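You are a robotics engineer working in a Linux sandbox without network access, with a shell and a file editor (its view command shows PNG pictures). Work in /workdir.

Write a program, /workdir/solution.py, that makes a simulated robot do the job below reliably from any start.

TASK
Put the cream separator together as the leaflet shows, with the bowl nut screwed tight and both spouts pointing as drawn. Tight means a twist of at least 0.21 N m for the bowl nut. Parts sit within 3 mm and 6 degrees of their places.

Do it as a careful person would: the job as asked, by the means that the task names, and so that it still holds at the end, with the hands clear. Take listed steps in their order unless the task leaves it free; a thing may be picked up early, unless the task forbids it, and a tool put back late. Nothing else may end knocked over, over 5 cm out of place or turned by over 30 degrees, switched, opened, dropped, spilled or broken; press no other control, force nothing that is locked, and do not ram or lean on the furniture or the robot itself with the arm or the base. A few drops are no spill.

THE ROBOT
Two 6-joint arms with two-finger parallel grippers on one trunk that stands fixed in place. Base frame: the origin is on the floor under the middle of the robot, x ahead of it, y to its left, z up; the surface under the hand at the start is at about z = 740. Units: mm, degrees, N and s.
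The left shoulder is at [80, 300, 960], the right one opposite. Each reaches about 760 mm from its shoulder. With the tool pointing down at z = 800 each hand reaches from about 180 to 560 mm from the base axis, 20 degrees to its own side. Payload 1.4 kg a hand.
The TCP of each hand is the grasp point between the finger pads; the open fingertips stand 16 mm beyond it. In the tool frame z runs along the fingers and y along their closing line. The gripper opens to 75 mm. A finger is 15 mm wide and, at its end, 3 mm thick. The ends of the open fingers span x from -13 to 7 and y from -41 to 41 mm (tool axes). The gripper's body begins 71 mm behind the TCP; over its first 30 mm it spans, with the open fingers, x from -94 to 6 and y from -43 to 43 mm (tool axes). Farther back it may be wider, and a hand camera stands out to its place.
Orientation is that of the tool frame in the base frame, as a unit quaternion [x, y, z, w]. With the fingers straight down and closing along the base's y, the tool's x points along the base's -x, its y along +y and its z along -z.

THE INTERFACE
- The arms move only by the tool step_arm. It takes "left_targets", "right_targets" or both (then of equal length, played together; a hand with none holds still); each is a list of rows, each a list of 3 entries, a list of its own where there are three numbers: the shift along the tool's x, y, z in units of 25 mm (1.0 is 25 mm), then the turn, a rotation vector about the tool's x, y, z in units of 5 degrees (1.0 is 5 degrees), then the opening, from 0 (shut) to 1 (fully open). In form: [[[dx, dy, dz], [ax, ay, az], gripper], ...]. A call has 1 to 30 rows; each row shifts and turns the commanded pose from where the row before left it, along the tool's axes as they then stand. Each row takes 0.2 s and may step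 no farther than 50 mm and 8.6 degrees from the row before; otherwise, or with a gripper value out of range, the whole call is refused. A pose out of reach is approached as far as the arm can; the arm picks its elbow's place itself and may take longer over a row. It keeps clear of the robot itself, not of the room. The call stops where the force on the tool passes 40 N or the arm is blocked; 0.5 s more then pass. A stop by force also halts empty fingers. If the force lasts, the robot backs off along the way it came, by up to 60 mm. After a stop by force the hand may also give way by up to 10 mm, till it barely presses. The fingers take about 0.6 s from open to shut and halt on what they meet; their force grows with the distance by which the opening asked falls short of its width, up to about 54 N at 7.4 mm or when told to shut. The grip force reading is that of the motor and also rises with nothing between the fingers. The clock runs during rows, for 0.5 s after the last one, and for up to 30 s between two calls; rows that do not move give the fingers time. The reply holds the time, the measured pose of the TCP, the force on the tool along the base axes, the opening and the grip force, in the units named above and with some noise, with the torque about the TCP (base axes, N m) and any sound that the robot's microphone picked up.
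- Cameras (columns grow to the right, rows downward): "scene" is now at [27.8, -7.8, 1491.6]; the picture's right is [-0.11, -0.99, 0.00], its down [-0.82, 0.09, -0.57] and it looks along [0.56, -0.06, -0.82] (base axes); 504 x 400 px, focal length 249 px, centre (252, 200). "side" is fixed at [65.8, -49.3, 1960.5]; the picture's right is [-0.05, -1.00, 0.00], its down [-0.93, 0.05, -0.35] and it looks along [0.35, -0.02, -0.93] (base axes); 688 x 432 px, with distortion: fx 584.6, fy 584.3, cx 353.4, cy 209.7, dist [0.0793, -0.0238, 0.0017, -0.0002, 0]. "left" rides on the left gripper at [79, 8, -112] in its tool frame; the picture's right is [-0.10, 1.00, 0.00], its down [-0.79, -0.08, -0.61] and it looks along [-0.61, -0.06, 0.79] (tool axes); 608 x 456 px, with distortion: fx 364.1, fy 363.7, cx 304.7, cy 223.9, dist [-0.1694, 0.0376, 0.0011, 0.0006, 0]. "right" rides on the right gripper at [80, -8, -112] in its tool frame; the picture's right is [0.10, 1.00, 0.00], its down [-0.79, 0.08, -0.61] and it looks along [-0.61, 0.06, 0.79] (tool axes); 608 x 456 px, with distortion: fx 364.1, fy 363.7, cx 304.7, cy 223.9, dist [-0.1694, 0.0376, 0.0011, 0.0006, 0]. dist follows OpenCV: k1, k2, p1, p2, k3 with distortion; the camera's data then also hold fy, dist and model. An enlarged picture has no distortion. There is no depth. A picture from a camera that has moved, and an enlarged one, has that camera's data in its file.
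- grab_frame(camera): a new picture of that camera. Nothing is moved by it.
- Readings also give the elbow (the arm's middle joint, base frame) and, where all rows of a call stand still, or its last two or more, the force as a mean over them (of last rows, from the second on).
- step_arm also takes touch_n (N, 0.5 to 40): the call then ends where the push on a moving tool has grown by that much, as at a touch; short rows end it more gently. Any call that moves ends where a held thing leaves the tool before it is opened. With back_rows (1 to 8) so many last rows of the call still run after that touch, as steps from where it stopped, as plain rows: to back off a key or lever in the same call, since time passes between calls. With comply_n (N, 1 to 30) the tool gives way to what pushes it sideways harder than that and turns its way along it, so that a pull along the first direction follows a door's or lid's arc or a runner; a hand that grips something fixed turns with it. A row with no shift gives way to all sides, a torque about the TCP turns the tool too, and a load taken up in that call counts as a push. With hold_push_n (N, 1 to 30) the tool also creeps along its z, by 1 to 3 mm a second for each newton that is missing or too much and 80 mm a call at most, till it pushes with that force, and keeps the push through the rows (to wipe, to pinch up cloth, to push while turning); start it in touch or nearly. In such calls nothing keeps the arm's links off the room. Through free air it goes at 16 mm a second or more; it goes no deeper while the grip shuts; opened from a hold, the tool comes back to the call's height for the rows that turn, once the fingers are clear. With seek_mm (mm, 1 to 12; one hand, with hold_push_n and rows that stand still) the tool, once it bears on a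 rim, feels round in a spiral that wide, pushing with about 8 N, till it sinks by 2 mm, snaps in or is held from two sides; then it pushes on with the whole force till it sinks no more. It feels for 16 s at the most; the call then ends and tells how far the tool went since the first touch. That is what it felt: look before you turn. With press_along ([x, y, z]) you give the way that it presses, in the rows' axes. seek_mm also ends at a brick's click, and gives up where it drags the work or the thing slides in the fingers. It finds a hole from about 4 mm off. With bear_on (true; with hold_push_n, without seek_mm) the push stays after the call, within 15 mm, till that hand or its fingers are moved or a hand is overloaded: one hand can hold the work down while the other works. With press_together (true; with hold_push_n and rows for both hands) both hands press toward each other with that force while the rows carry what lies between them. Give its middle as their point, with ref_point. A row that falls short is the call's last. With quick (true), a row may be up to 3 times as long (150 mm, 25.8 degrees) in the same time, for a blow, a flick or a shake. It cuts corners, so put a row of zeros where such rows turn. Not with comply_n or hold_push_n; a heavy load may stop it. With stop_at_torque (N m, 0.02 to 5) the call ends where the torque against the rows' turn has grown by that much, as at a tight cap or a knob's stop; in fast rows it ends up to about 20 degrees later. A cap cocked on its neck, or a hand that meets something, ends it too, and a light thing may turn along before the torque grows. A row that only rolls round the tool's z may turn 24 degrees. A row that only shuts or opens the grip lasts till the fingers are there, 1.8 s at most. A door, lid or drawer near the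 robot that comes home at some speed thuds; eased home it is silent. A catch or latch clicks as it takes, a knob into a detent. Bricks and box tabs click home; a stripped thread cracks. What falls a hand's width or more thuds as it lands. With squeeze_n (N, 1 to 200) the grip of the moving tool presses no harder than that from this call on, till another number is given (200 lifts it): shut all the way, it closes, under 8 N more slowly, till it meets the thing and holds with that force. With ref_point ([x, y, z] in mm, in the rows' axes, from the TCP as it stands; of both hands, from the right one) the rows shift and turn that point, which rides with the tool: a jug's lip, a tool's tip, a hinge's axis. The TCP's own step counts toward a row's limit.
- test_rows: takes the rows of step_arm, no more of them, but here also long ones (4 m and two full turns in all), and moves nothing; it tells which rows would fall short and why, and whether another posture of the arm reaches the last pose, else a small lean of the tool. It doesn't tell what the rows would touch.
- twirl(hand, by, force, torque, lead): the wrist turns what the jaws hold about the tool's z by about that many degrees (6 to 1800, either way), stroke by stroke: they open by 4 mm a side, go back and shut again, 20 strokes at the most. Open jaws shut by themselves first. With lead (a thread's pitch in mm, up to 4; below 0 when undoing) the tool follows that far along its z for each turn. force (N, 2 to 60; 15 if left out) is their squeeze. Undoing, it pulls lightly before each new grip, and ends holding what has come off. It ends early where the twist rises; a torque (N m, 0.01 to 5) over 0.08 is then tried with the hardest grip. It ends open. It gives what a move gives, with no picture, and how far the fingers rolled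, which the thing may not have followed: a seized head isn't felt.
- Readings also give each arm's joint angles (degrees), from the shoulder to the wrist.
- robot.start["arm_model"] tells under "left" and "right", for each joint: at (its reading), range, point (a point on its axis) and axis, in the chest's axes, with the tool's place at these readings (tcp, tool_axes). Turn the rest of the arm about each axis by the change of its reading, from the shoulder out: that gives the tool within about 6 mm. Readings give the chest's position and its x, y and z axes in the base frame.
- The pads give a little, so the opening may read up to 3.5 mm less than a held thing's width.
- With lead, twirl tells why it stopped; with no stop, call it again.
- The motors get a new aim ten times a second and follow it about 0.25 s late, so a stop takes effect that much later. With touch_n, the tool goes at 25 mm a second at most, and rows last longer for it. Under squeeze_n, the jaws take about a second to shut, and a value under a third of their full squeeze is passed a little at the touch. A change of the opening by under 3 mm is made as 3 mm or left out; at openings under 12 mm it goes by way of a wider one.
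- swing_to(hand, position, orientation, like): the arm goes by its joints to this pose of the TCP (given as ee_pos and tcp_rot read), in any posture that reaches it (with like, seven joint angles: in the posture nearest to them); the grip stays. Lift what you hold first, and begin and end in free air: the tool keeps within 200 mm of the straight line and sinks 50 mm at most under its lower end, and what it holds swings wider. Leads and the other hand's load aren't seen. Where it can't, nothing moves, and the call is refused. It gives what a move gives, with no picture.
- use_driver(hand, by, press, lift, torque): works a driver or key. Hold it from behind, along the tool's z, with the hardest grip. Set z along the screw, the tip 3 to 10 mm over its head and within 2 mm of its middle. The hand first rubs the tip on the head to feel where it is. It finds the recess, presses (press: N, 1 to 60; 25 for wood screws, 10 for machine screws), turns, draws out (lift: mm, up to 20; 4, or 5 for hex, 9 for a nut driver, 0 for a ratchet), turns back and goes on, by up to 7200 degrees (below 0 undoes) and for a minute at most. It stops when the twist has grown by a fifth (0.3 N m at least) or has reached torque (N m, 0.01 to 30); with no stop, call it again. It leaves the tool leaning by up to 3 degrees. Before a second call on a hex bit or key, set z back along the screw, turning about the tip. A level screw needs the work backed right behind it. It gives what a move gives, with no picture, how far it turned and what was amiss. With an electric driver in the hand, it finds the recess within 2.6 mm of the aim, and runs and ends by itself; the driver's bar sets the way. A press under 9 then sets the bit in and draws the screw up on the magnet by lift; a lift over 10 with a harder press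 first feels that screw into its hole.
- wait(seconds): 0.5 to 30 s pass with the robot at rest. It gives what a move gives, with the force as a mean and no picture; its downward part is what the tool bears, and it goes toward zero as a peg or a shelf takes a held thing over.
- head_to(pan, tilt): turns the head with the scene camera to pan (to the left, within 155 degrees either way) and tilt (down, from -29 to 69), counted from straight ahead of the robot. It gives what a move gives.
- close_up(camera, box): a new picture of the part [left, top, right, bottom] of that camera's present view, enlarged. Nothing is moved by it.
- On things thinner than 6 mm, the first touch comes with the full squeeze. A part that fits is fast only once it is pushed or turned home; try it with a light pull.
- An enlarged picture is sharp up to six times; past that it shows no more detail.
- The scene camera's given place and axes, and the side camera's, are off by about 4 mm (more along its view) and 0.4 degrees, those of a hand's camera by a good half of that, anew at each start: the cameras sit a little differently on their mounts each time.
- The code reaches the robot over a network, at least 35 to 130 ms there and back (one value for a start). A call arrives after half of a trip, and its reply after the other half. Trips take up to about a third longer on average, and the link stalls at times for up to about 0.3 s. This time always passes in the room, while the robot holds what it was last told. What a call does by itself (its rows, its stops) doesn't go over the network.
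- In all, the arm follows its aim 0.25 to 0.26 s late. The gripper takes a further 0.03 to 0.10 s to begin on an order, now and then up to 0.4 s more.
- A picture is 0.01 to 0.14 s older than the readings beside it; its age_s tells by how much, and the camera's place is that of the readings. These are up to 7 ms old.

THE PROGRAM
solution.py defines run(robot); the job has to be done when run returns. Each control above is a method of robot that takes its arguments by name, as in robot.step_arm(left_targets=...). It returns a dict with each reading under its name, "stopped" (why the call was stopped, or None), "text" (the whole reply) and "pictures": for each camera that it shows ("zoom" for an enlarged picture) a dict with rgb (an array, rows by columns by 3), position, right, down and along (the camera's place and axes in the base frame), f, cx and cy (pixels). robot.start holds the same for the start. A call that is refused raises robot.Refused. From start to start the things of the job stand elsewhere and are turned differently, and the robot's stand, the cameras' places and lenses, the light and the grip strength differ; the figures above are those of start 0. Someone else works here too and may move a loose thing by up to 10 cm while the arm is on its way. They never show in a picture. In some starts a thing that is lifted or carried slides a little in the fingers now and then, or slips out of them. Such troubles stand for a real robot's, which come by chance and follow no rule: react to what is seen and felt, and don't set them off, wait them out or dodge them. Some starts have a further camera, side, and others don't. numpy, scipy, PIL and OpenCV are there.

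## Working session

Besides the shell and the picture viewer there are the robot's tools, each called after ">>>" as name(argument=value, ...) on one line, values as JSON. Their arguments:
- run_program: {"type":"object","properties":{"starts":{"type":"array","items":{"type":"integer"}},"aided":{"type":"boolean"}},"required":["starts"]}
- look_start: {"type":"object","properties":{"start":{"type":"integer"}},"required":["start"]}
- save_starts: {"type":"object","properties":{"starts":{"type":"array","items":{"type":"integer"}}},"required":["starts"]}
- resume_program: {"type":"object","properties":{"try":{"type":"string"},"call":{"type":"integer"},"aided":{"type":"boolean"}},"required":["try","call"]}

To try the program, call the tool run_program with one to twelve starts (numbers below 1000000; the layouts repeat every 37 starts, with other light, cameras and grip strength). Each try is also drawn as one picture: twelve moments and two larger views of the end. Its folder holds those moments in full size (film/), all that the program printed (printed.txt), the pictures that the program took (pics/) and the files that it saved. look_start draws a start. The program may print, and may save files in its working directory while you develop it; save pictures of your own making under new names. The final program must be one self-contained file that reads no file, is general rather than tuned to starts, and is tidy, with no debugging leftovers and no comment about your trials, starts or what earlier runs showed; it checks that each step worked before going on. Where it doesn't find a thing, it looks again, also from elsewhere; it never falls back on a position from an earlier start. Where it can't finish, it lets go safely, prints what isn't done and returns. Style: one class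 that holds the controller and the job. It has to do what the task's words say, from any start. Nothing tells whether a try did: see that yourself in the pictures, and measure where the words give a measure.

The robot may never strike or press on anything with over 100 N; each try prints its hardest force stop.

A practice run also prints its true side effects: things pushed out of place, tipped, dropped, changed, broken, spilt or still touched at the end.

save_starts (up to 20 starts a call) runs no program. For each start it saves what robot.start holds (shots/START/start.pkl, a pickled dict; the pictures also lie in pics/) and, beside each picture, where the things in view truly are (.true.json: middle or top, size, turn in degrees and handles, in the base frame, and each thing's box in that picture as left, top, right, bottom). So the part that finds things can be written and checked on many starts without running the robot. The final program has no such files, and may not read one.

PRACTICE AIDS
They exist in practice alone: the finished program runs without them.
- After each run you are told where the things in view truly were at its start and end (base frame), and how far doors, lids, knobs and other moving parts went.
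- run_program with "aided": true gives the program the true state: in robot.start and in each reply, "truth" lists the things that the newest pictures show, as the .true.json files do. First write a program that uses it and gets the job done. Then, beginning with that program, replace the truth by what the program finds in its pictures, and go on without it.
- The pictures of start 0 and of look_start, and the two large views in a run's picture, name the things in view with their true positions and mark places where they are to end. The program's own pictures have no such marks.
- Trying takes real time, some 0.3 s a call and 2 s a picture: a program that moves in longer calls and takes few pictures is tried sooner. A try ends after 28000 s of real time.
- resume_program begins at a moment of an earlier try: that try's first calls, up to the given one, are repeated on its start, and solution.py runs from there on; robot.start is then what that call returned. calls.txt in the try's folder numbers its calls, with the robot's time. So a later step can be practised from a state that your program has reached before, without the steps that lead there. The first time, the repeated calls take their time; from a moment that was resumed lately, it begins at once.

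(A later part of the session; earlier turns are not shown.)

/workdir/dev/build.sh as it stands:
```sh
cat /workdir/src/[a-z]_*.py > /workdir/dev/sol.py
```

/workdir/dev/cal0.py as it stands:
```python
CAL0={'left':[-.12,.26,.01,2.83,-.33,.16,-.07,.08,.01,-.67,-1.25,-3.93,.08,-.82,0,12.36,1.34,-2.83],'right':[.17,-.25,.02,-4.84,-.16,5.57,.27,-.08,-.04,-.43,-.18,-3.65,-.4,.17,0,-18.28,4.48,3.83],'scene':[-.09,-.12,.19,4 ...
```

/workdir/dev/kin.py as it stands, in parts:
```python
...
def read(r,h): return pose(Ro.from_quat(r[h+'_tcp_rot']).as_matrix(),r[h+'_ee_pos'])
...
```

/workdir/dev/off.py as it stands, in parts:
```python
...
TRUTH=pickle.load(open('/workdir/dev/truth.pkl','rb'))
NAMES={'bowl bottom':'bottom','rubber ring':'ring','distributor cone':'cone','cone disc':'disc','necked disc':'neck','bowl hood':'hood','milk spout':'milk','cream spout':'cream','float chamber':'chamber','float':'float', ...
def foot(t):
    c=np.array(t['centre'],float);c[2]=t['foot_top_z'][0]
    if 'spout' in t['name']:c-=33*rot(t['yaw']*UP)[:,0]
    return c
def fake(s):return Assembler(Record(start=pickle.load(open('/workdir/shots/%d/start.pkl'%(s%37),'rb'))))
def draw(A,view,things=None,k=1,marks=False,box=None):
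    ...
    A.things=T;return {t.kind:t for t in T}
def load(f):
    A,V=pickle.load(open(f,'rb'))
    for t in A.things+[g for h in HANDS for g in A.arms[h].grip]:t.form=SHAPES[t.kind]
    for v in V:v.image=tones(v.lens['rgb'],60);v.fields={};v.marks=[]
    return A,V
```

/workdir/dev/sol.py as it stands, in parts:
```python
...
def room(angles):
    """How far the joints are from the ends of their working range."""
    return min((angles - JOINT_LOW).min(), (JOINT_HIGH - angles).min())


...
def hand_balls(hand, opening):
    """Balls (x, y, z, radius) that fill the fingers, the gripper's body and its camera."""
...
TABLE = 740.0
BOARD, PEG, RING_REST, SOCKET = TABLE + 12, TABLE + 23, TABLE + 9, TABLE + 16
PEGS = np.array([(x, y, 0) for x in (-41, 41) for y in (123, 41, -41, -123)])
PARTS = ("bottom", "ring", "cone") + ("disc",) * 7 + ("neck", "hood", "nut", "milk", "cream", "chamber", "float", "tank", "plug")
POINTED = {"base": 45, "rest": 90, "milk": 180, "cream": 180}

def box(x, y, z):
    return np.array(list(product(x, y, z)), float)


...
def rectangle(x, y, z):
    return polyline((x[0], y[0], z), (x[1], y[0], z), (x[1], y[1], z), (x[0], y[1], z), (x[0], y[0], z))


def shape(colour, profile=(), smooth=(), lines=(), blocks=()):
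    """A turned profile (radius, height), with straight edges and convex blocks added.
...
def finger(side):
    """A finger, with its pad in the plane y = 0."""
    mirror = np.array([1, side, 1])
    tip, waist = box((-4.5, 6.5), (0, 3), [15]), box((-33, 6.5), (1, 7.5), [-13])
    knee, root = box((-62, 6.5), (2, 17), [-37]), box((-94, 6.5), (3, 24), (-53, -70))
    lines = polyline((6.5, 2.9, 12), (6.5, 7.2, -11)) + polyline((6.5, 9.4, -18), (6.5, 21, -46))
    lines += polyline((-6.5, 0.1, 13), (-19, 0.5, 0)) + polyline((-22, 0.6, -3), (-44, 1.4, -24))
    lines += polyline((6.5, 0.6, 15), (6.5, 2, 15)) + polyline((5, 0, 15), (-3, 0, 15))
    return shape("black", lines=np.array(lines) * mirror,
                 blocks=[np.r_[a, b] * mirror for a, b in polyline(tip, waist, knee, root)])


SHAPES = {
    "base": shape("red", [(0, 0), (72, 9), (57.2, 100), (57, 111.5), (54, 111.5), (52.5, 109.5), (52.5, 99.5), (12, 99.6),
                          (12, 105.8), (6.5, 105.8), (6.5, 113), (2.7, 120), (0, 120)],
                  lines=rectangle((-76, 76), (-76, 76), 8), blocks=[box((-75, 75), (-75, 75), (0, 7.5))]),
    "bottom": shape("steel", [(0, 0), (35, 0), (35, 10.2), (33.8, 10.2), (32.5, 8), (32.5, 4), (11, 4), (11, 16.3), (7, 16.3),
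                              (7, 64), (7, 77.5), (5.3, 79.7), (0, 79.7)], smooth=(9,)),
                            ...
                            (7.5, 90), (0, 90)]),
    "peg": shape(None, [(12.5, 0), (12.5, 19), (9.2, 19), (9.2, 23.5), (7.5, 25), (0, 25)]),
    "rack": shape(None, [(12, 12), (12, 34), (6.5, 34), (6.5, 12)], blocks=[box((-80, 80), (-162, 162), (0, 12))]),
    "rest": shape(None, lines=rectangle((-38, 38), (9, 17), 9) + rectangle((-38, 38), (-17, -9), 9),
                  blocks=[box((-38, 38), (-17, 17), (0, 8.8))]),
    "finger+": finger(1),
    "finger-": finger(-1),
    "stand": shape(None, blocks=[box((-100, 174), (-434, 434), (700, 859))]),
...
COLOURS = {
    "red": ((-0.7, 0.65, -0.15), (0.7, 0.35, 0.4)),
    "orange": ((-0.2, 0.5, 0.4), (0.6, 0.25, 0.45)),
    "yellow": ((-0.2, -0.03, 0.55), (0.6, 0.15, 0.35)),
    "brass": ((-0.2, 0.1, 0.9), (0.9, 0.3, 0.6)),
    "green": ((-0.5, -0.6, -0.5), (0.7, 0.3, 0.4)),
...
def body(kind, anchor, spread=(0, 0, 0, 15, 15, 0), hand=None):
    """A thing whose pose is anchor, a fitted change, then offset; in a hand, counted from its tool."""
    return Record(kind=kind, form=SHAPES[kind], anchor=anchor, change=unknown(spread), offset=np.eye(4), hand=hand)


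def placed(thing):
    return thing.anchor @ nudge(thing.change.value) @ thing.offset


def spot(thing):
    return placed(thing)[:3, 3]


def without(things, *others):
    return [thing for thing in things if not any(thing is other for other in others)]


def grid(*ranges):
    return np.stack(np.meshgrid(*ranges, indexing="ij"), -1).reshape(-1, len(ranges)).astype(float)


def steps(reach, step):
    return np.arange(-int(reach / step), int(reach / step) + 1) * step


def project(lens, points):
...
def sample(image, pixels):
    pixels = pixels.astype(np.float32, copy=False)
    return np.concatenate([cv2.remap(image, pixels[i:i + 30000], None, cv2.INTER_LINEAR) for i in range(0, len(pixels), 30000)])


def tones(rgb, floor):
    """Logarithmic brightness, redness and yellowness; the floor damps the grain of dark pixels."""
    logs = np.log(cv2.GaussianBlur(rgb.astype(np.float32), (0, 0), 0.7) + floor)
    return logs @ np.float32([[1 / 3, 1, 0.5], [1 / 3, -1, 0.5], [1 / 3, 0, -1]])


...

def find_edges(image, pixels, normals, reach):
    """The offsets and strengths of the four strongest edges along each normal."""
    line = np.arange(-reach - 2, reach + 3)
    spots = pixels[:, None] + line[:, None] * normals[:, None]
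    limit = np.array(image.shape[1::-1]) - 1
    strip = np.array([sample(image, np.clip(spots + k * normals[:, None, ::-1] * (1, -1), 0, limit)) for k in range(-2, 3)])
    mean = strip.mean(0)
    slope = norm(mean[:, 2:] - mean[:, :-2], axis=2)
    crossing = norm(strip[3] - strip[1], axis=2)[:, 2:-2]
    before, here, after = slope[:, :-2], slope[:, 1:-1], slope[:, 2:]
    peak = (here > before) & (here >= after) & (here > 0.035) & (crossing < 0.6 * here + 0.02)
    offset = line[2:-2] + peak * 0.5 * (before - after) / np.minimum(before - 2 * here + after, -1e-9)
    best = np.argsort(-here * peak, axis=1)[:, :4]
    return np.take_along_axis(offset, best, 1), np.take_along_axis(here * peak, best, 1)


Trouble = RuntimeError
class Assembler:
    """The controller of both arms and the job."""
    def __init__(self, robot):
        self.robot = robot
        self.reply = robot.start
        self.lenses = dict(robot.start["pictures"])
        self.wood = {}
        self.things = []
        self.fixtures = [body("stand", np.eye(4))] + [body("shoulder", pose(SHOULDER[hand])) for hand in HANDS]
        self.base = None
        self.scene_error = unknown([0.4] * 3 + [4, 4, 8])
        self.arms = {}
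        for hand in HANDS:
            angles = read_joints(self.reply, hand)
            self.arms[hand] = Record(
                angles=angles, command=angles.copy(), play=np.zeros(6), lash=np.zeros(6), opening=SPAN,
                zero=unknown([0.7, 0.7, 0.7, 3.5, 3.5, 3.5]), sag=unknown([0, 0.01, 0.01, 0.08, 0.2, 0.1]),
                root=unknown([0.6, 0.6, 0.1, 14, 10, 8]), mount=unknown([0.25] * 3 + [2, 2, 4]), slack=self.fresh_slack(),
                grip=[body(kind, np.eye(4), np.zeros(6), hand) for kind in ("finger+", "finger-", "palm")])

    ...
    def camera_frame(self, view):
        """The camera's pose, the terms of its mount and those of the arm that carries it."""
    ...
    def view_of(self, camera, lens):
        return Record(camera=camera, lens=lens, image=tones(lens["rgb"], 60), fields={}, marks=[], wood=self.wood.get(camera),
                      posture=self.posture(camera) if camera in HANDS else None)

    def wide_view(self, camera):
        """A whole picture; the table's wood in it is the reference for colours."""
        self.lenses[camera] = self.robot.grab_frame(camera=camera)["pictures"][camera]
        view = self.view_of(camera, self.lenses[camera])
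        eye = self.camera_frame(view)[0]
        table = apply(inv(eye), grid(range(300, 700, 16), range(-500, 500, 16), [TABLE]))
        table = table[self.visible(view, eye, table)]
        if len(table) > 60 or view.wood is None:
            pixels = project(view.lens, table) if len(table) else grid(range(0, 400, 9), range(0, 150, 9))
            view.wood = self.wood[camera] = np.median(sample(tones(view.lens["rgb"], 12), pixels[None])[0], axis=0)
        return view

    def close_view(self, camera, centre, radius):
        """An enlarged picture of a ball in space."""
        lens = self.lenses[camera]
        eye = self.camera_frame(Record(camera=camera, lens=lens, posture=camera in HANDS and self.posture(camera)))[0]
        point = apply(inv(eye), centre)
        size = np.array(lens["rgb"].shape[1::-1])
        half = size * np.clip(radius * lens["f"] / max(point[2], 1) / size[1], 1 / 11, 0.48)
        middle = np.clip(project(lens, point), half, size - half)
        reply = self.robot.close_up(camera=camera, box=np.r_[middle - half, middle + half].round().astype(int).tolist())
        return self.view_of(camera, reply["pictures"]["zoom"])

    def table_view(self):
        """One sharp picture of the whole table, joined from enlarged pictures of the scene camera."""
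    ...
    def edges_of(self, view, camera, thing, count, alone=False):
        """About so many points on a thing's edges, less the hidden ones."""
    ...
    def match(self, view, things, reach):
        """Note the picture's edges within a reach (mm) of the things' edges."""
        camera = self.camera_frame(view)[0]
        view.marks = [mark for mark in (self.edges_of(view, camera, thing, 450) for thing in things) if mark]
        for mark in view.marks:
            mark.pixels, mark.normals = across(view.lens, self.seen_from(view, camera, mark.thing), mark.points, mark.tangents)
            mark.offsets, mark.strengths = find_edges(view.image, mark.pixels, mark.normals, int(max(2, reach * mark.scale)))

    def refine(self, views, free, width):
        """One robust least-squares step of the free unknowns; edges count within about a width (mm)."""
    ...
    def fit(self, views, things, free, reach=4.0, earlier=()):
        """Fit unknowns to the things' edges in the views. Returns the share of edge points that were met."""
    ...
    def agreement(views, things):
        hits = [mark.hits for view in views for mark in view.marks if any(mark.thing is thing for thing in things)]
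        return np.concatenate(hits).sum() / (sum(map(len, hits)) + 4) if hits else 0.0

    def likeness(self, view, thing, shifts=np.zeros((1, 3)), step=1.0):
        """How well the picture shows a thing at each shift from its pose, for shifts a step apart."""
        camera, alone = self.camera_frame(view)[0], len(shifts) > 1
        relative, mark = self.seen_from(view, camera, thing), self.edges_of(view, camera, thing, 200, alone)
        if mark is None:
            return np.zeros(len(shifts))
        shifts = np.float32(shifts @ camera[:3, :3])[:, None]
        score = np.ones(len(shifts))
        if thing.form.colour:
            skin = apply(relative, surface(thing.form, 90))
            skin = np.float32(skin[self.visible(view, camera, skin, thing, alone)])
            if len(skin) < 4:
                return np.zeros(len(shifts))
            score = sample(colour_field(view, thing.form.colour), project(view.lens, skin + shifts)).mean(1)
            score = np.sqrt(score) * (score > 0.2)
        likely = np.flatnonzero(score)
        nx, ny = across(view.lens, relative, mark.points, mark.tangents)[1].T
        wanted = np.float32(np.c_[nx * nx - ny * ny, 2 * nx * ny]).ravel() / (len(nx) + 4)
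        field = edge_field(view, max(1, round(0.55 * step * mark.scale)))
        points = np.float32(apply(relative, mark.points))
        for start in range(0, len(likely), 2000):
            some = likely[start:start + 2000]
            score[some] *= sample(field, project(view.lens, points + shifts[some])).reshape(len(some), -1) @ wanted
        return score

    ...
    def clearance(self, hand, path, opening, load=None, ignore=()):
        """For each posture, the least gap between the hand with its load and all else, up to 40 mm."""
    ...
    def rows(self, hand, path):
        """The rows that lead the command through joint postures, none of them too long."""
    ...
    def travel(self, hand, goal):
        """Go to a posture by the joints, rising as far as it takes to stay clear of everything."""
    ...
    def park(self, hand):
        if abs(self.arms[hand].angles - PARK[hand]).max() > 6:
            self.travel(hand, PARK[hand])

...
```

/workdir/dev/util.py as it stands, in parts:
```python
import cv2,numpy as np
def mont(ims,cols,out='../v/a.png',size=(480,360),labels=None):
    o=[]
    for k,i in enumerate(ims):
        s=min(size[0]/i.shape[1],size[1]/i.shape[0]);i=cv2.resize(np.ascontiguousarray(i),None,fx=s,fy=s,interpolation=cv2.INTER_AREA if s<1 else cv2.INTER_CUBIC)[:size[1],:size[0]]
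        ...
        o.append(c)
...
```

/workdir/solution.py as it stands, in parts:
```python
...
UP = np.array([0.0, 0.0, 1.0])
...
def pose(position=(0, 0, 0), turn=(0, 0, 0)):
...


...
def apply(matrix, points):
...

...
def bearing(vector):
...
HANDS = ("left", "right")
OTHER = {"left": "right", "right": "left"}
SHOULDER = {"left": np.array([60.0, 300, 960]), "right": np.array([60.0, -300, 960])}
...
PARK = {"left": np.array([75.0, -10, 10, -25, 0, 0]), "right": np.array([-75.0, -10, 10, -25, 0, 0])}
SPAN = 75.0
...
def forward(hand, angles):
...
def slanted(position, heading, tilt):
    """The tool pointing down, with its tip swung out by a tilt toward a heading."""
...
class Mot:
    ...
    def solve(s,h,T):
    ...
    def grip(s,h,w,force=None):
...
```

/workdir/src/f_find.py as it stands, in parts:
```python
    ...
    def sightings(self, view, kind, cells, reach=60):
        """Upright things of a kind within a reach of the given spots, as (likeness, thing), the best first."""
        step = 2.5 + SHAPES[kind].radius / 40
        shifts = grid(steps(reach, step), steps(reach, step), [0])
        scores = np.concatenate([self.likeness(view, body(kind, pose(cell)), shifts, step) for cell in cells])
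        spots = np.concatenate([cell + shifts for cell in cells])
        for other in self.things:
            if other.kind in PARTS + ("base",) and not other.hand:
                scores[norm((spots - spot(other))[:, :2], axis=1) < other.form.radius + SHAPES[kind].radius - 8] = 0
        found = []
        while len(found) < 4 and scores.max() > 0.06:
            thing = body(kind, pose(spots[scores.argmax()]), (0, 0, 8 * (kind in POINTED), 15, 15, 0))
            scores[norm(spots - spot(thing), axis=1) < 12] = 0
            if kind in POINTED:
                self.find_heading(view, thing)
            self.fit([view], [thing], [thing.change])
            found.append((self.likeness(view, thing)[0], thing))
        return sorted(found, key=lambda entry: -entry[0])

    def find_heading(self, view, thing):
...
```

```bash
cd /workdir/dev; cat > ed.py <<'E'
def sub(f,*pairs):
    f='/workdir/src/'+f+'.py';s=open(f).read()
    for a,b in zip(pairs[::2],pairs[1::2]):
        if isinstance(a,tuple):
            i=s.index(a[0]);j=s.index(a[1],i+1) if a[1] else len(s);s=s[:i]+b+s[j:]
        else:
            assert s.count(a)==1,(s.count(a),a);s=s.replace(a,b)
    open(f,'w').write(s)
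E
python - <<'E'
from ed import *
sub('b_shapes',('    tip, waist = box','    return shape("black"'),'''    tip, waist = box((-4.5, 6.5), (0, 3.3), [15.8]), box((-33, 6.5), (1, 8.2), [-13])
    knee, root = box((-62, 6.5), (2, 18.2), [-37]), box((-94, 6.5), (3, 25), (-53, -70))
    lines = [((6.5, 3.8, 12), (6.5, 7.6, -10)), ((6.5, 10.3, -18), (6.5, 21.95, -46)),
             ((-6.5, 0, 13), (-14, 0, 5)), ((-24, 0.55, -5), (-44, 2.05, -24))]
''','rectangle((-76, 76), (-76, 76), 8), blocks=[box((-75, 75), (-75, 75), (0, 7.5))]','rectangle((-80, 80), (-80, 80), 7), blocks=[box((-79, 79), (-79, 79), (0, 6.5))]',
('    "peg": shape','    "finger+"'),'''    "rack": shape(None, [(12, 12), (12, 34), (6.5, 34), (6.5, 12)],
                  blocks=[box((-80, 80), (-162, 162), (0, 12))] + [peg + box((-6, 6), (-6, 6), (12, 37)) for peg in PEGS]),
    "rest": shape(None, lines=rectangle((-37, 37), (9, 16), 9) + rectangle((-37, 37), (-16, -9), 9),
                  blocks=[box((-37, 37), (-16, 16), (0, 8.8))]),
''','BOARD, PEG, RING_REST, SOCKET = TABLE + 12, TABLE + 23, TABLE + 9, TABLE + 16','PERCH = {"disc": 23, "neck": 23, "ring": 9, "plug": 16}')
sub('f_find','len(found) < 4 and','len(found) < PARTS.count(kind) + 3 and')
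E
cat >> ../src/f_find.py <<'E'

    def cells(self, kind):
        """Spots that cover the table around the base, at the height where a kind of part is kept."""
        return apply(placed(self.base), grid(range(-180, 301, 120), range(-480, 481, 120), [PERCH.get(kind, 0)]))

    def missing(self):
        return [kind for kind in SEARCH_ORDER if sum(thing.kind == kind for thing in self.things) < PARTS.count(kind)]

    def find_parts(self, view):
        for kind in self.missing():
            for score, thing in self.sightings(view, kind, self.cells(kind)):
                if score > 0.27 and kind in self.missing() and all(norm(spot(other) - spot(thing)) > 20 for other in self.loose()):
                    self.things.append(thing)

    def loose(self):
        return [thing for thing in without(self.things, *self.stack) if thing.kind in PARTS and not thing.hand]

    def find_holders(self, view):
        """The rack under the discs and the rest under the ring."""
        spots = {kind: np.array([spot(thing) * (1, 1, 0) + TABLE * UP for thing in self.loose() if thing.kind == kind])
                 for kind in ("plug", "disc", "ring")}
        if len(spots["plug"]) and len(spots["disc"]):
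            racks = [pose(spots["plug"][0], angle * UP) for angle in steps(90, 0.5)]
            rack = min(racks, key=lambda rack: norm(apply(rack, PEGS) - spots["disc"][:, None], axis=2).min(1).clip(0, 10).sum())
            self.things.append(body("rack", rack))
        for centre in spots["ring"]:
            rest = body("rest", pose(centre), (0, 0, 8, 2, 2, 0))
            self.find_heading(view, rest)
            self.things.append(rest)

    def survey(self):
        """Find the base and the parts, and calibrate the cameras and arms on them."""
        for hand in HANDS:
            self.park(hand)
        for pan in (0, 15, -15):
            self.robot.head_to(pan=pan, tilt=58)
            view = self.table_view()
            found = self.sightings(view, "base", grid(range(300, 700, 120), range(-360, 361, 120), [TABLE]))
            if found and found[0][0] > 0.2:
                break
        else:
            raise Trouble("the base is not to be seen")
        self.base = found[0][1]
        self.things, self.stack = [self.base], [self.base]
        self.find_parts(view)
        self.calibrate(view)
        self.find_holders(view)

    # -------------------------------------------------------------- calibrating

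    def lookouts(self, hand, targets, count):
        """Postures, as unlike as can be, from which the hand's camera sees the targets; the first sees the first one."""
        options = []
        for target, turn, roll, tilt, distance in product(targets, (0, -50, 50), (0, -35, 35), (20, 35, 5), (190, 140)):
            tool = slanted(target, bearing(target - SHOULDER[hand]) + turn, tilt) @ pose(turn=roll * UP)
            tool = tool @ pose((0.4 * distance - 35, 0, -distance))
            angles = self.solve(hand, tool)
            if angles is not None and room(angles) > 2 and angles[2] < 55 and tool[2, 3] > TABLE + 150:
                options.append(angles)
        options = np.array(options)[self.clearance(hand, options, SPAN) >= 40]
        chosen = [options[0]]
        while len(chosen) < count:
            chosen.append(options[norm((options[:, None] - chosen) / (2, 1, 1, 1, 1, 2), axis=2).min(1).argmax()])
        return chosen[:1] + sorted(chosen[1:], key=lambda angles: -abs(angles[0] - PARK[hand][0]))

    def register(self, view, things, free, reach, earlier=()):
        """Bring a view roughly into line by seeking each thing up to a reach from where it should appear."""
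        shifts, marks = grid(steps(reach, 3), steps(reach, 3), [0]), []
        for thing in things:
            if reach < 40 and self.edges_of(view, self.camera_frame(view)[0], thing, 30) is None:
                continue
            scores, anchor = self.likeness(view, thing, shifts, 4), thing.anchor
            if scores.max() > 0.1:
                thing.anchor = pose(shifts[scores.argmax()]) @ anchor
                self.match(view, [thing], 3)
                marks, thing.anchor = marks + view.marks, anchor
        view.marks = marks
        for width in np.geomspace(reach, 2, 8):
            self.refine([view, *earlier], free, width)

    def calibrate(self, table_view):
        """Fit the errors of the joints and the cameras, together with the places of the things."""
        views, free = [table_view], [self.scene_error] + [thing.change for thing in self.things]
        self.fit(views, self.things, free, 2)
        for hand, arm in self.arms.items():
            own, errors = [], [arm.zero, arm.sag, arm.root, arm.mount]
            for angles in self.lookouts(hand, [spot(thing) + thing.form.height / 2 * UP for thing in self.things], 11):
                self.travel(hand, angles)
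                view = self.wide_view(hand)
                errors.append(arm.slack)
                if not own:
                    self.register(view, [self.base], errors[:1], 100)
                self.register(view, self.things, errors, 36, own)
                self.fit([view], self.things + arm.grip[:2], errors, 4, own)
                own.append(view)
            self.park(hand)
            views, free = views + own, free + errors
        for reach in (3, 1.5):
            self.fit(views, self.things + [part for arm in self.arms.values() for part in arm.grip[:2]], free, reach)
        self.calibration = views
E
python - <<'E'
from ed import *
sub('b_shapes','POINTED =','SEARCH_ORDER = ("tank", "milk", "cream", "chamber", "float", "plug", "disc", "neck", "bottom", "hood", "cone", "ring", "nut")\nPOINTED =')
sub('e_see','        self.things = []\n','        self.things, self.stack = [], []\n')
E
cat > dbg.py <<'E'


import pickle,time,traceback
np.set_printoptions(precision=2,suppress=True,linewidth=200)
class Dbg(Assembler):
    def __init__(s,robot):
        s.f=open('log.txt','w');s.n=0;s.V=[];super().__init__(robot)
    def log(s,*a):print('%.0f'%s.reply['time_s'],*a,file=s.f,flush=True)
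    def view_of(s,c,l):
        v=super().view_of(c,l);s.V.append(v);return v
    def dump(s,f,V):
        d={k:v for k,v in s.__dict__.items() if k not in('robot','f','V','calibration')};d['reply']={k:v for k,v in s.reply.items() if k!='pictures'}
        pickle.dump((d,[Record(**dict(v.__dict__,image=None,fields={},marks=[])) for v in V]),open(f,'wb'))
E
cat > r1.py <<'E'
def run(robot):
    A=Dbg(robot)
    try:
        t0=time.process_time();A.survey();A.log('cpu',time.process_time()-t0,A.missing(),np.array([A.agreement([v],A.things) for v in A.calibration]))
        for h in HANDS:A.log(h,*[getattr(A.arms[h],k).value for k in('zero','sag','root','mount')])
        for t in A.things:
            if t.kind in('base','tank','plug','milk','cream'):
                h='left' if spot(t)[1]>0 else 'right';A.park(OTHER[h]);X=apply(placed(t),t.form.middle)
                for a in A.lookouts(h,[X],2):
                    A.travel(h,a);A.close_view(h,X,t.form.bound).tag=t.kind
    except Exception:A.log(traceback.format_exc())
    A.dump('cal.pkl',A.V)
E
cat > mk.sh <<'E'
cd /workdir/dev; cat ../src/[a-z]_*.py dbg.py $1 > ../solution.py; python -m pyflakes ../solution.py 2>/dev/null | head
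E
sh mk.sh r1.py
cat > t.py <<'E'
from off import *
A=fake(3);lens,A.wood['scene']=pickle.load(open('tv3.pkl','rb'));v=A.view_of('scene',lens)
A.base=A.sightings(v,"base", grid(range(300, 700, 120), range(-360, 361, 120), [TABLE]))[0][1];A.things=[A.base];A.stack=[A.base];A.find_parts(v);print(A.missing())
A.send=lambda h,p,**k:(print(len(A.rows(h,p)),A.clearance(h,p,75).min()),setattr(A.arms[h],'angles',p[-1]),setattr(A.arms[h],'command',p[-1]))
for h in HANDS:
    t0=time.time();L=A.lookouts(h,[spot(t)+t.form.height/2*UP for t in A.things],11);print(time.time()-t0)
    for a in L:print(a,forward(h,a)[:3,3],end=' ');A.travel(h,a)
    print(time.time()-t0)
A.find_holders(v);print([(t.kind,bearing(placed(t)[:,0])) for t in A.things[-2:]],len(hand_balls('left',30)))
E
python t.py
```

```text
[]
0.13782453536987305
[-43.35  50.32 -55.27 -15.77  -0.     0.  ] [427.94 -47.33 969.18] 10 40.0
[-69.11  43.42 -23.8  -55.46  -0.14  34.84] [ 237.2  -235.83  910.12] 12 40.0
[-67.01  25.86   4.65 -66.26   0.16 -34.82] [ 274.03 -139.04  908.81] 13 40.0
[-55.46   6.57  18.65 -33.77  18.45 100.75] [263.53  24.87 930.69] 23 40.0
[-42.3   46.13 -31.33 -29.83  32.48  99.46] [488.32 -18.46 910.8 ] 10 40.0
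[-35.03  17.09   1.11 -21.68  -3.99 -88.27] [375.36 118.38 950.22] 28 40.0
[-12.47  23.94  -8.42 -25.24  17.97  27.22] [438.91 249.15 951.99] 22 40.0
[ -5.06  46.13 -31.33 -29.83 -32.48 -99.46] [584.41 200.64 910.8 ] 21 40.0
[  1.59 -10.17  43.03 -68.43  -0.25  34.69] [382.6  283.15 920.89] 22 40.0
[ 26.65  18.67   8.72 -37.9  -33.95 -37.42] [410.46 396.8  921.2 ] 11 40.0
[ 33.39 -17.05  41.07 -28.8  -19.62 -76.84] [236.53 397.83 922.48] 9 40.0
0.2528073787689209
0.24744129180908203
[ 22.38  13.36   2.46 -36.41   0.     0.  ] [ 408.03 -156.66  967.38] 8 40.0
[ 51.92  -5.09  43.78 -74.26  -0.24  34.71] [287.28 -51.68 900.26] 12 40.0
[ 39.75  22.3    7.19 -45.17 -32.16 -98.03] [426.09 -62.69 908.43] 23 40.0
[ 32.34  52.25 -44.75 -22.97 -32.31 -98.68] [551.99 -50.2  921.7 ] 7 36.533412589121966
[ 27.12  21.6    9.59 -42.4   33.75 106.22] [403.89 -59.51 901.05] 33 40.0
[  24.39  -17.88   48.86  -39.14  -18.56 -101.57] [ 268.48 -218.72  894.92] 32 40.0
[ 14.4   62.14 -63.65 -19.26   0.    -0.  ] [ 583.8  -165.46  909.52] 16 40.0
[ -3.53  52.25 -44.75 -22.97  32.31  98.68] [ 611.47 -281.79  921.7 ] 15 40.0
[-37.01   7.68  11.24 -22.31  -4.01 -88.73] [ 334.86 -466.82  956.36] 34 40.0
[-43.95  -8.34  42.55 -54.65   1.1  -32.09] [ 270.54 -466.08  895.32] 11 40.0
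[-78.5   -1.3   35.24 -35.95  35.19  87.14] [ 169.9  -539.71  901.73] 15 34.260526149729486
0.40080738067626953
[('rack', np.float64(1.0)), ('rest', np.float64(-57.00000000000001))] 90
```

>>> run_program(starts=[0,1,4,5,8,16,19,24], aided=true)

```text
start 0: the program did not end by itself; ended at 118 s after 58 calls; force stops 0; side effects: none; picture: runs/017_start0/film.png
truly, at the start (base frame, mm): bowl bottom middle [608.0, -280.0, 780.0], turned 97.0 degrees; rubber ring middle [480.0, -379.0, 751.0], turned -68.0 degrees; distributor cone middle [558.0, -528.0, 759.0], turned 40.0 degrees; cone disc middle [301.0, -315.0, 768.0], turned -92.0 degrees; cone disc middle [298.0, -397.0, 768.0], turned -92.0 degrees; cone disc middle [295.0, -479.0, 768.0], turned -92.0 degrees; cone disc middle [292.0, -561.0, 768.0], turned -92.0 degrees; cone disc middle [383.0, -318.0, 768.0], turned -92.0 degrees; cone disc middle [380.0, -400.0, 768.0], turned -92.0 degrees; cone disc middle [374.0, -564.0, 768.0], turned -92.0 degrees; necked disc middle [377.0, -482.0, 773.0], turned -92.0 degrees; bowl hood middle [604.0, -399.0, 769.0], turned -117.0 degrees; milk spout middle [571.0, 56.0, 769.0], turned -14.0 degrees; cream spout middle [348.0, 353.0, 757.0], turned -100.0 degrees; float chamber middle [393.0, 67.0, 761.0], turned -179.0 degrees; float middle [293.0, -104.0, 753.0], turned -144.0 degrees
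truly, at the end (base frame, mm): bowl bottom middle [608.0, -280.0, 780.0], turned 97.0 degrees; rubber ring middle [480.0, -379.0, 751.0], turned -68.0 degrees; distributor cone middle [558.0, -528.0, 759.0], turned 40.0 degrees; cone disc middle [301.0, -315.0, 768.0], turned -92.0 degrees; cone disc middle [298.0, -397.0, 768.0], turned -92.0 degrees; cone disc middle [295.0, -479.0, 768.0], turned -92.0 degrees; cone disc middle [292.0, -561.0, 768.0], turned -92.0 degrees; cone disc middle [383.0, -318.0, 768.0], turned -92.0 degrees; cone disc middle [380.0, -400.0, 768.0], turned -92.0 degrees; cone disc middle [374.0, -564.0, 768.0], turned -92.0 degrees; necked disc middle [377.0, -482.0, 773.0], turned -92.0 degrees; bowl hood middle [604.0, -399.0, 769.0], turned -117.0 degrees; milk spout middle [571.0, 56.0, 769.0], turned -14.0 degrees; cream spout middle [348.0, 353.0, 757.0], turned -100.0 degrees; float chamber middle [393.0, 67.0, 761.0], turned -179.0 degrees; float middle [293.0, -104.0, 753.0], turned -144.0 degrees

start 1: the program ran to its end; ended at 250 s after 81 calls; force stops 0; side effects: none; picture: runs/017_start1/film.png
truly, at the start (base frame, mm): bowl bottom middle [500.0, -180.0, 780.0], turned -82.0 degrees; rubber ring middle [552.0, -318.0, 751.0], turned -103.0 degrees; distributor cone middle [652.0, -285.0, 759.0], turned 166.0 degrees; cone disc middle [330.0, -217.0, 768.0], turned -90.0 degrees; cone disc middle [330.0, -299.0, 768.0], turned -90.0 degrees; cone disc middle [330.0, -381.0, 768.0], turned -90.0 degrees; cone disc middle [329.0, -463.0, 768.0], turned -90.0 degrees; cone disc middle [412.0, -218.0, 768.0], turned -90.0 degrees; cone disc middle [412.0, -300.0, 768.0], turned -90.0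 degrees; cone disc middle [411.0, -464.0, 768.0], turned -90.0 degrees; necked disc middle [412.0, -382.0, 773.0], turned -90.0 degrees; bowl hood middle [704.0, -66.0, 769.0], turned -152.0 degrees; milk spout middle [666.0, 166.0, 769.0], turned -36.0 degrees; cream spout middle [357.0, 379.0, 757.0], turned -86.0 degrees; float chamber middle [340.0, 194.0, 761.0], turned -113.0 degrees; float middle [486.0, 190.0, 753.0], turned -26.0 degrees
truly, at the end (base frame, mm): bowl bottom middle [500.0, -180.0, 780.0], turned -82.0 degrees; rubber ring middle [552.0, -318.0, 751.0], turned -103.0 degrees; distributor cone middle [652.0, -285.0, 759.0], turned 166.0 degrees; cone disc middle [330.0, -217.0, 768.0], turned -90.0 degrees; cone disc middle [330.0, -299.0, 768.0], turned -90.0 degrees; cone disc middle [330.0, -381.0, 768.0], turned -90.0 degrees; cone disc middle [329.0, -463.0, 768.0], turned -90.0 degrees; cone disc middle [412.0, -218.0, 768.0], turned -90.0 degrees; cone disc middle [412.0, -300.0, 768.0], turned -90.0 degrees; cone disc middle [411.0, -464.0, 768.0], turned -90.0 degrees; necked disc middle [412.0, -382.0, 773.0], turned -90.0 degrees; bowl hood middle [704.0, -66.0, 769.0], turned -152.0 degrees; milk spout middle [666.0, 166.0, 769.0], turned -36.0 degrees; cream spout middle [357.0, 379.0, 757.0], turned -86.0 degrees; float chamber middle [340.0, 194.0, 761.0], turned -113.0 degrees; float middle [486.0, 190.0, 753.0], turned -26.0 degrees

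start 4: the simulator could not run this start; take another

start 5: the simulator could not run this start; take another

start 8: the program ran to its end; ended at 252 s after 83 calls; force stops 0; side effects: none; picture: runs/017_start8/film.png
truly, at the start (base frame, mm): bowl bottom middle [666.0, -173.0, 780.0], turned -24.0 degrees; rubber ring middle [542.0, -421.0, 751.0], turned -79.0 degrees; distributor cone middle [475.0, -545.0, 759.0], turned -59.0 degrees; cone disc middle [305.0, -317.0, 768.0], turned -89.0 degrees; cone disc middle [306.0, -399.0, 768.0], turned -89.0 degrees; cone disc middle [307.0, -481.0, 768.0], turned -89.0 degrees; cone disc middle [309.0, -563.0, 768.0], turned -89.0 degrees; cone disc middle [386.0, -316.0, 768.0], turned -89.0 degrees; cone disc middle [388.0, -398.0, 768.0], turned -89.0 degrees; cone disc middle [391.0, -562.0, 768.0], turned -89.0 degrees; necked disc middle [389.0, -480.0, 773.0], turned -89.0 degrees; bowl hood middle [556.0, -270.0, 769.0], turned -93.0 degrees; milk spout middle [680.0, -4.0, 769.0], turned -148.0 degrees; cream spout middle [340.0, 323.0, 757.0], turned 95.0 degrees; float chamber middle [309.0, 112.0, 761.0], turned -137.0 degrees; float middle [356.0, -65.0, 753.0], turned 111.0 degrees
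truly, at the end (base frame, mm): bowl bottom middle [666.0, -173.0, 780.0], turned -24.0 degrees; rubber ring middle [542.0, -421.0, 751.0], turned -79.0 degrees; distributor cone middle [475.0, -545.0, 759.0], turned -59.0 degrees; cone disc middle [305.0, -317.0, 768.0], turned -89.0 degrees; cone disc middle [306.0, -399.0, 768.0], turned -89.0 degrees; cone disc middle [307.0, -481.0, 768.0], turned -89.0 degrees; cone disc middle [309.0, -563.0, 768.0], turned -89.0 degrees; cone disc middle [386.0, -316.0, 768.0], turned -89.0 degrees; cone disc middle [388.0, -398.0, 768.0], turned -89.0 degrees; cone disc middle [391.0, -562.0, 768.0], turned -89.0 degrees; necked disc middle [389.0, -480.0, 773.0], turned -89.0 degrees; bowl hood middle [556.0, -270.0, 769.0], turned -93.0 degrees; milk spout middle [680.0, -4.0, 769.0], turned -148.0 degrees; cream spout middle [340.0, 323.0, 757.0], turned 95.0 degrees; float chamber middle [309.0, 112.0, 761.0], turned -137.0 degrees; float middle [356.0, -65.0, 753.0], turned 111.0 degrees

start 16: the simulator could not run this start; take another

start 19: the program ran to its end; ended at 255 s after 82 calls; force stops 0; side effects: none; picture: runs/017_start19/film.png
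truly, at the start (base frame, mm): bowl bottom middle [596.0, -472.0, 780.0], turned -66.0 degrees; rubber ring middle [521.0, -313.0, 751.0], turned -103.0 degrees; distributor cone middle [509.0, -402.0, 759.0], turned -93.0 degrees; cone disc middle [318.0, -232.0, 768.0], turned -83.0 degrees; cone disc middle [327.0, -313.0, 768.0], turned -83.0 degrees; cone disc middle [336.0, -395.0, 768.0], turned -83.0 degrees; cone disc middle [346.0, -476.0, 768.0], turned -83.0 degrees; cone disc middle [399.0, -222.0, 768.0], turned -83.0 degrees; cone disc middle [408.0, -304.0, 768.0], turned -83.0 degrees; cone disc middle [427.0, -467.0, 768.0], turned -83.0 degrees; necked disc middle [418.0, -385.0, 773.0], turned -83.0 degrees; bowl hood middle [616.0, -351.0, 769.0], turned 75.0 degrees; milk spout middle [673.0, 87.0, 769.0], turned 158.0 degrees; cream spout middle [353.0, 295.0, 757.0], turned -100.0 degrees; float chamber middle [397.0, 104.0, 761.0], turned 166.0 degrees; float middle [311.0, -59.0, 753.0], turned -41.0 degrees
truly, at the end (base frame, mm): bowl bottom middle [596.0, -472.0, 780.0], turned -66.0 degrees; rubber ring middle [521.0, -313.0, 751.0], turned -103.0 degrees; distributor cone middle [509.0, -402.0, 759.0], turned -93.0 degrees; cone disc middle [318.0, -232.0, 768.0], turned -83.0 degrees; cone disc middle [327.0, -313.0, 768.0], turned -83.0 degrees; cone disc middle [336.0, -395.0, 768.0], turned -83.0 degrees; cone disc middle [346.0, -476.0, 768.0], turned -83.0 degrees; cone disc middle [399.0, -222.0, 768.0], turned -83.0 degrees; cone disc middle [408.0, -304.0, 768.0], turned -83.0 degrees; cone disc middle [427.0, -467.0, 768.0], turned -83.0 degrees; necked disc middle [418.0, -385.0, 773.0], turned -83.0 degrees; bowl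 hood middle [616.0, -351.0, 769.0], turned 75.0 degrees; milk spout middle [673.0, 87.0, 769.0], turned 158.0 degrees; cream spout middle [353.0, 295.0, 757.0], turned -100.0 degrees; float chamber middle [397.0, 104.0, 761.0], turned 166.0 degrees; float middle [311.0, -59.0, 753.0], turned -41.0 degrees

start 24: the simulator could not run this start; take another
```

```bash
cd /workdir/runs; ls -d 017*; for d in 017*; do echo $d; cat $d/printed.txt | tail -3; cat $d/log.txt; done; ls -la 017_start0 017_start1; free -m; cat /sys/fs/cgroup/memory.max /sys/fs/cgroup/memory.events /sys/fs/cgroup/memory.peak 2>/dev/null; df -h /workdir /tmp; dmesg 2>/dev/null| tail -5
```

```text
017_start0
017_start1
017_start16
017_start19
017_start24
017_start4
017_start5
017_start8
017_start0
017_start1
132 cpu 36.33731629 [] [0.74 0.68 0.73 0.68 0.68 0.81 0.7  0.65 0.6  0.68 0.62 0.62 0.64 0.62 0.57 0.7  0.71 0.73 0.64 0.57 0.65 0.89 0.66]
132 left [-0.25 -0.03  0.21 -1.25  0.47  1.25] [ 0.    0.01  0.   -0.01 -0.24  0.  ] [ -0.09  -0.53  -0.01 -10.24   6.68   2.47] [ 0.34 -0.06  0.09  2.17 -1.37 -4.6 ]
132 right [-0.76  0.01  0.67 -0.5   2.96  1.23] [ 0.    0.01  0.   -0.03 -0.25 -0.01] [-0.04 -1.32 -0.02 -6.2   2.5  -0.56] [ 0.4  -0.34  0.11 -0.91  1.95  4.16]
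017_start16
017_start19
137 cpu 33.322732846 [] [0.77 0.73 0.73 0.72 0.67 0.73 0.66 0.74 0.7  0.65 0.69 0.67 0.57 0.64 0.52 0.7  0.63 0.75 0.59 0.68 0.72 0.69 0.65]
137 left [ 0.65  0.27 -0.17  0.52 -2.63 -1.23] [ 0.    0.01  0.   -0.   -0.39  0.  ] [ 0.13 -0.94  0.01  5.58  1.48 -1.38] [ 0.17  0.13  0.11  1.44  1.65 -7.58]
137 right [-0.5   0.7  -0.36 -0.42  1.71  0.81] [ 0.    0.01 -0.   -0.02 -0.37  0.01] [ 0.03 -1.77 -0.01 -0.58 -2.51 -3.4 ] [ 0.41 -0.09  0.29 -0.38  0.33 -3.17]
017_start24
017_start4
017_start5
017_start8
134 cpu 32.706099637 [] [0.79 0.73 0.76 0.71 0.71 0.74 0.73 0.61 0.49 0.71 0.59 0.68 0.7  0.73 0.72 0.64 0.68 0.79 0.64 0.84 0.79 0.79 0.71]
134 left [-0.28  0.4  -0.29  4.76  1.04  2.5 ] [ 0.    0.02  0.    0.08 -0.41 -0.  ] [ 0.07 -1.65 -0.01 11.36  7.81 -7.19] [-0.   -0.19 -0.07 -1.26 -0.65  0.6 ]
134 right [-0.14  0.61  0.55 -1.08  1.38 -3.29] [ 0.    0.01  0.    0.01 -0.14 -0.  ] [-0.   -1.79 -0.   -5.56  2.15  0.13] [ 0.51 -0.31 -0.   -2.24 -0.37  1.41]
017_start0:
total 1624
drwxr-xr-x  4 agent agent    4096 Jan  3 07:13 .
drwxr-xr-x 29 agent agent    4096 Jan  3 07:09 ..
-rw-r--r--  1 agent agent    1134 Jan  1  1970 calls.txt
drwxr-xr-x  2 agent agent    4096 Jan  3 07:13 film
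-rw-r--r--  1 agent agent 1588543 Jan  1  1970 film.png
-rw-r--r--  1 agent agent       0 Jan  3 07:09 log.txt
drwxr-xr-x  2 agent agent    4096 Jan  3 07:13 pics
-rw-r--r--  1 agent agent       0 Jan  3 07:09 printed.txt
-rw-r--r--  1 agent agent   53229 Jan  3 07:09 solution.py

017_start1:
total 32464
drwxr-xr-x  4 agent agent     4096 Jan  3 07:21 .
drwxr-xr-x 29 agent agent     4096 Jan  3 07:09 ..
-rw-r--r--  1 agent agent 31515078 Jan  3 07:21 cal.pkl
-rw-r--r--  1 agent agent     1598 Jan  1  1970 calls.txt
drwxr-xr-x  2 agent agent     4096 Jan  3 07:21 film
-rw-r--r--  1 agent agent  1642785 Jan  1  1970 film.png
-rw-r--r--  1 agent agent      469 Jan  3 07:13 log.txt
drwxr-xr-x  2 agent agent     4096 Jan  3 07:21 pics
-rw-r--r--  1 agent agent        0 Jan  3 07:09 printed.txt
-rw-r--r--  1 agent agent    53229 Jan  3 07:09 solution.py
               total        used        free      shared  buff/cache   available
Mem:            3984         354        3545          13         305        3630
Swap:              0           0           0
Filesystem      Size  Used Avail Use% Mounted on
/dev/vda        252G  2.9G   79G   4% /
/dev/vda        252G  2.9G   79G   4% /
```

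```bash
cd /workdir/runs; tail -8 017_start0/calls.txt; echo; sed -n '48,81p' 017_start1/calls.txt | tr '\n' ';'; ls -la 017_start4 017_start5; ls 017_start0/pics | tail -3; cat > /tmp/m.py <<'E'
import os,sys;sys.path.insert(0,'/workdir/dev');os.chdir('/workdir/dev')
from off import *
import resource
m=lambda:resource.getrusage(0).ru_maxrss//1024
print(m());A=fake(3);lens,A.wood['scene']=pickle.load(open('tv3.pkl','rb'));v=A.view_of('scene',lens);print(m())
A.base=A.sightings(v,"base", grid(range(300, 700, 120), range(-360, 361, 120), [TABLE]))[0][1];A.things=[A.base];A.stack=[A.base];A.find_parts(v);print(m(),v.fields.keys())
E
python /tmp/m.py
```

```text
51 105.3 s step_arm
52 105.4 s grab_frame
53 108.6 s step_arm
54 108.6 s grab_frame
55 113.9 s step_arm
56 113.9 s grab_frame
57 117.9 s step_arm
58 118.0 s grab_frame

48 101.2 s grab_frame;49 106.4 s step_arm;50 106.4 s grab_frame;51 110.1 s step_arm;52 110.2 s grab_frame;53 114.9 s step_arm;54 115.0 s grab_frame;55 120.0 s step_arm;56 120.0 s grab_frame;57 126.0 s step_arm;58 126.2 s grab_frame;59 132.5 s step_arm;60 146.3 s step_arm;61 176.3 s close_up;62 209.9 s step_arm;63 210.1 s close_up;64 216.7 s step_arm;65 220.8 s step_arm;66 221.0 s close_up;67 223.8 s step_arm;68 224.0 s close_up;69 227.2 s step_arm;70 227.3 s close_up;71 229.9 s step_arm;72 230.1 s close_up;73 233.8 s step_arm;74 234.0 s close_up;75 237.7 s step_arm;76 237.9 s close_up;77 243.3 s step_arm;78 246.6 s step_arm;79 246.8 s close_up;80 250.0 s step_arm;81 250.2 s close_up;017_start4:
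total 68
drwxr-xr-x  4 agent agent  4096 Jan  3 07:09 .
drwxr-xr-x 29 agent agent  4096 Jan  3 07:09 ..
drwxr-xr-x  2 agent agent  4096 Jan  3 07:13 .link
-rw-r--r--  1 agent agent     0 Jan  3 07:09 log.txt
drwxr-xr-x  2 agent agent  4096 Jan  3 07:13 pics
-rw-r--r--  1 agent agent     0 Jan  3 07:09 printed.txt
-rw-r--r--  1 agent agent 53229 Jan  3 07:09 solution.py

017_start5:
total 68
drwxr-xr-x  4 agent agent  4096 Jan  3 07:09 .
drwxr-xr-x 29 agent agent  4096 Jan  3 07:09 ..
drwxr-xr-x  2 agent agent  4096 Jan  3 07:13 .link
-rw-r--r--  1 agent agent     0 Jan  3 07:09 log.txt
drwxr-xr-x  2 agent agent  4096 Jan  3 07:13 pics
-rw-r--r--  1 agent agent     0 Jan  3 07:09 printed.txt
-rw-r--r--  1 agent agent 53229 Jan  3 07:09 solution.py
070_right.png
072_right.json
072_right.png
80
118
229 dict_keys(['red', 3, 2, 1, 'steel', 'blue', 'yellow', 'white', 'orange', 'green', 'brass', 'black'])
```

```bash
cd /workdir/dev; python - <<'E'
from ed import *
sub('c_pics',('def tones(','def find_edges'),'''def tones(rgb, floor=60):
    """Logarithmic brightness, redness and yellowness; the floor damps the grain of dark pixels."""
    logs = cv2.GaussianBlur(rgb + np.float32(floor), (0, 0), 0.7)
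    return cv2.transform(np.log(logs, out=logs), np.array([[1 / 3, 1 / 3, 1 / 3], [1, -1, 0], [0.5, 0.5, -1]]))


def edge_field(rgb, blur):
    """Edge strength and direction, as a vector at twice the edge's angle."""
    field, power = np.zeros((*rgb.shape[:2], 2), np.float32), 0.12**2
    for channel in cv2.split(tones(rgb)):
        gx, gy = (cv2.Sobel(channel, -1, *order, scale=0.25) for order in ((1, 0), (0, 1)))
        field[..., 0] += gx * gx - gy * gy
        field[..., 1] += 2 * gx * gy
        power += gx * gx + gy * gy
    field *= float(np.hypot(1, 0.7 * blur)) / power[..., None]
    return cv2.GaussianBlur(field, (0, 0), blur)


def colour_field(rgb, colour, wood):
    middle, spread = np.array(COLOURS[colour])
    excess = cv2.transform(tones(rgb, 12), np.c_[np.diag(1 / spread), -(middle + wood) / spread])
    return 1 / (1 + np.einsum("ijk,ijk->ij", excess, excess) ** 3)


''')
sub('e_see','''        return Record(camera=camera, lens=lens, image=tones(lens["rgb"], 60), fields={}, marks=[], wood=self.wood.get(camera),
                      posture=self.posture(camera) if camera in HANDS else None)
''','''        posture = self.posture(camera) if camera in HANDS else None
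        return Record(camera=camera, lens=lens, posture=posture, wood=self.wood.get(camera), marks=[])

    def filtered(self, view, *recipe):
        """A function of a view's picture; the latest results are kept."""
        if view is not self.cache.view or len(self.cache.fields) > 4:
            self.cache = Record(view=view, fields={})
        if recipe not in self.cache.fields:
            self.cache.fields[recipe] = recipe[0](view.lens["rgb"], *recipe[1:])
        return self.cache.fields[recipe]
''','        self.wood = {}\n','        self.wood, self.cache = {}, Record(view=None)\n',
'np.median(sample(tones(view.lens["rgb"], 12), pixels[None])[0], axis=0)','tuple(np.median(sample(tones(view.lens["rgb"], 12), pixels[None])[0], axis=0))',
'self.camera_frame(Record(camera=camera, lens=lens, posture=camera in HANDS and self.posture(camera)))','self.camera_frame(self.view_of(camera, lens))',
'            mark.offsets, mark.strengths = find_edges(view.image, mark.pixels, mark.normals, int(max(2, reach * mark.scale)))','            span = int(max(2, reach * mark.scale))\n            mark.offsets, mark.strengths = find_edges(self.filtered(view, tones), mark.pixels, mark.normals, span)',
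'            score = sample(colour_field(view, thing.form.colour), project(view.lens, skin + shifts)).mean(1)','            field = self.filtered(view, colour_field, thing.form.colour, view.wood)\n            score = sample(field, project(view.lens, skin + shifts)).mean(1)',
('        field = edge_field(view, max','        return score'),'''        points = np.float32(apply(relative, mark.points))
        for start in range(0, len(likely), 400):
            field, some = self.filtered(view, edge_field, max(1, round(0.55 * step * mark.scale))), likely[start:start + 400]
            score[some] *= sample(field, project(view.lens, points + shifts[some])).reshape(len(some), -1) @ wanted
''','        self.robot = robot\n','        cv2.setNumThreads(1)\n        self.robot = robot\n')
s=open('off.py').read();s=s[:s.index('def load(')]+'''def load(f):
    d,V=pickle.load(open(f,'rb'));A=Assembler.__new__(Assembler);A.__dict__=d if isinstance(d,dict) else d.__dict__;A.cache=Record(view=None)
    for t in A.things+[g for h in HANDS for g in A.arms[h].grip]:t.form=SHAPES.get(t.kind,t.form)
    for v in V:v.wood=None if v.wood is None else tuple(v.wood)
    return A,V
def allfree(A,V,T):return [A.scene_error]+[getattr(A.arms[h],k) for h in HANDS for k in('zero','sag','root','mount')]+[t.change for t in T]+list({id(v.posture.slack):v.posture.slack for v in V if v.posture}.values())
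def fingers(A):return [g for h in HANDS for g in A.arms[h].grip[:2]]
def poserr(A,s):
    P=[(spot(t)[:2],min((foot(x)[:2] for x in TRUTH[s%37] if NAMES[x['name']]==t.kind),key=lambda x:norm(x-spot(t)[:2]))) for t in A.things if t.kind in [NAMES[x['name']] for x in TRUTH[0]]]
    a,b=(np.array(P)@[1,1j]).T;k=np.polyfit(b-450,a-b,1);r=a-b-np.polyval(k,b-450)
    return 'shift %.1f %.1f scale %.2f%% rot %.2f rms %.2f max %.2f'%(k[1].real,k[1].imag,100*k[0].real,57.3*k[0].imag,abs(r).std()+abs(r).mean()*0+np.sqrt((abs(r)**2).mean())*0,abs(r).max())
''';open('off.py','w').write(s)
s=open('dbg.py').read().replace("'calibration')","'calibration','cache')").replace("image=None,fields={},","");open('dbg.py','w').write(s)
E
sed -i "s/v=A.view_of('scene',lens);print(m())/A.wood['scene']=tuple(A.wood['scene']);v=A.view_of('scene',lens);t0=time.time()/; s/v.fields.keys()/time.time()-t0/" /tmp/m.py; python /tmp/m.py
cat > t.py <<'E'
from off import *
ims=[];lab=[]
for s in(1,8,19):
    A,V=load('../runs/017_start%d/cal.pkl'%s);print(poserr(A,s),bearing(placed(A.base)[:,0]))
    for v in V:
        if hasattr(v,'tag') and (s==1 or s==8 and v.tag=='tank'):
            T=[t for t in A.things if t.kind==v.tag];A.fit([v],T,[v.posture.slack],2);ims.append(draw(A,v,marks=True)[::-1,::-1]);lab.append(v.tag)
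mont(ims,4,size=(480,360),labels=lab)
E
python t.py
```

```text
80
220 7.475808143615723
shift -6.4 5.3 scale -0.23% rot -0.05 rms 0.24 max 1.01 0.4244959831550728
shift -4.9 7.3 scale -0.10% rot 0.26 rms 0.25 max 1.01 0.6592282472021681
shift 3.7 -1.0 scale -0.33% rot -0.11 rms 0.29 max 1.02 0.9810286842279036
```

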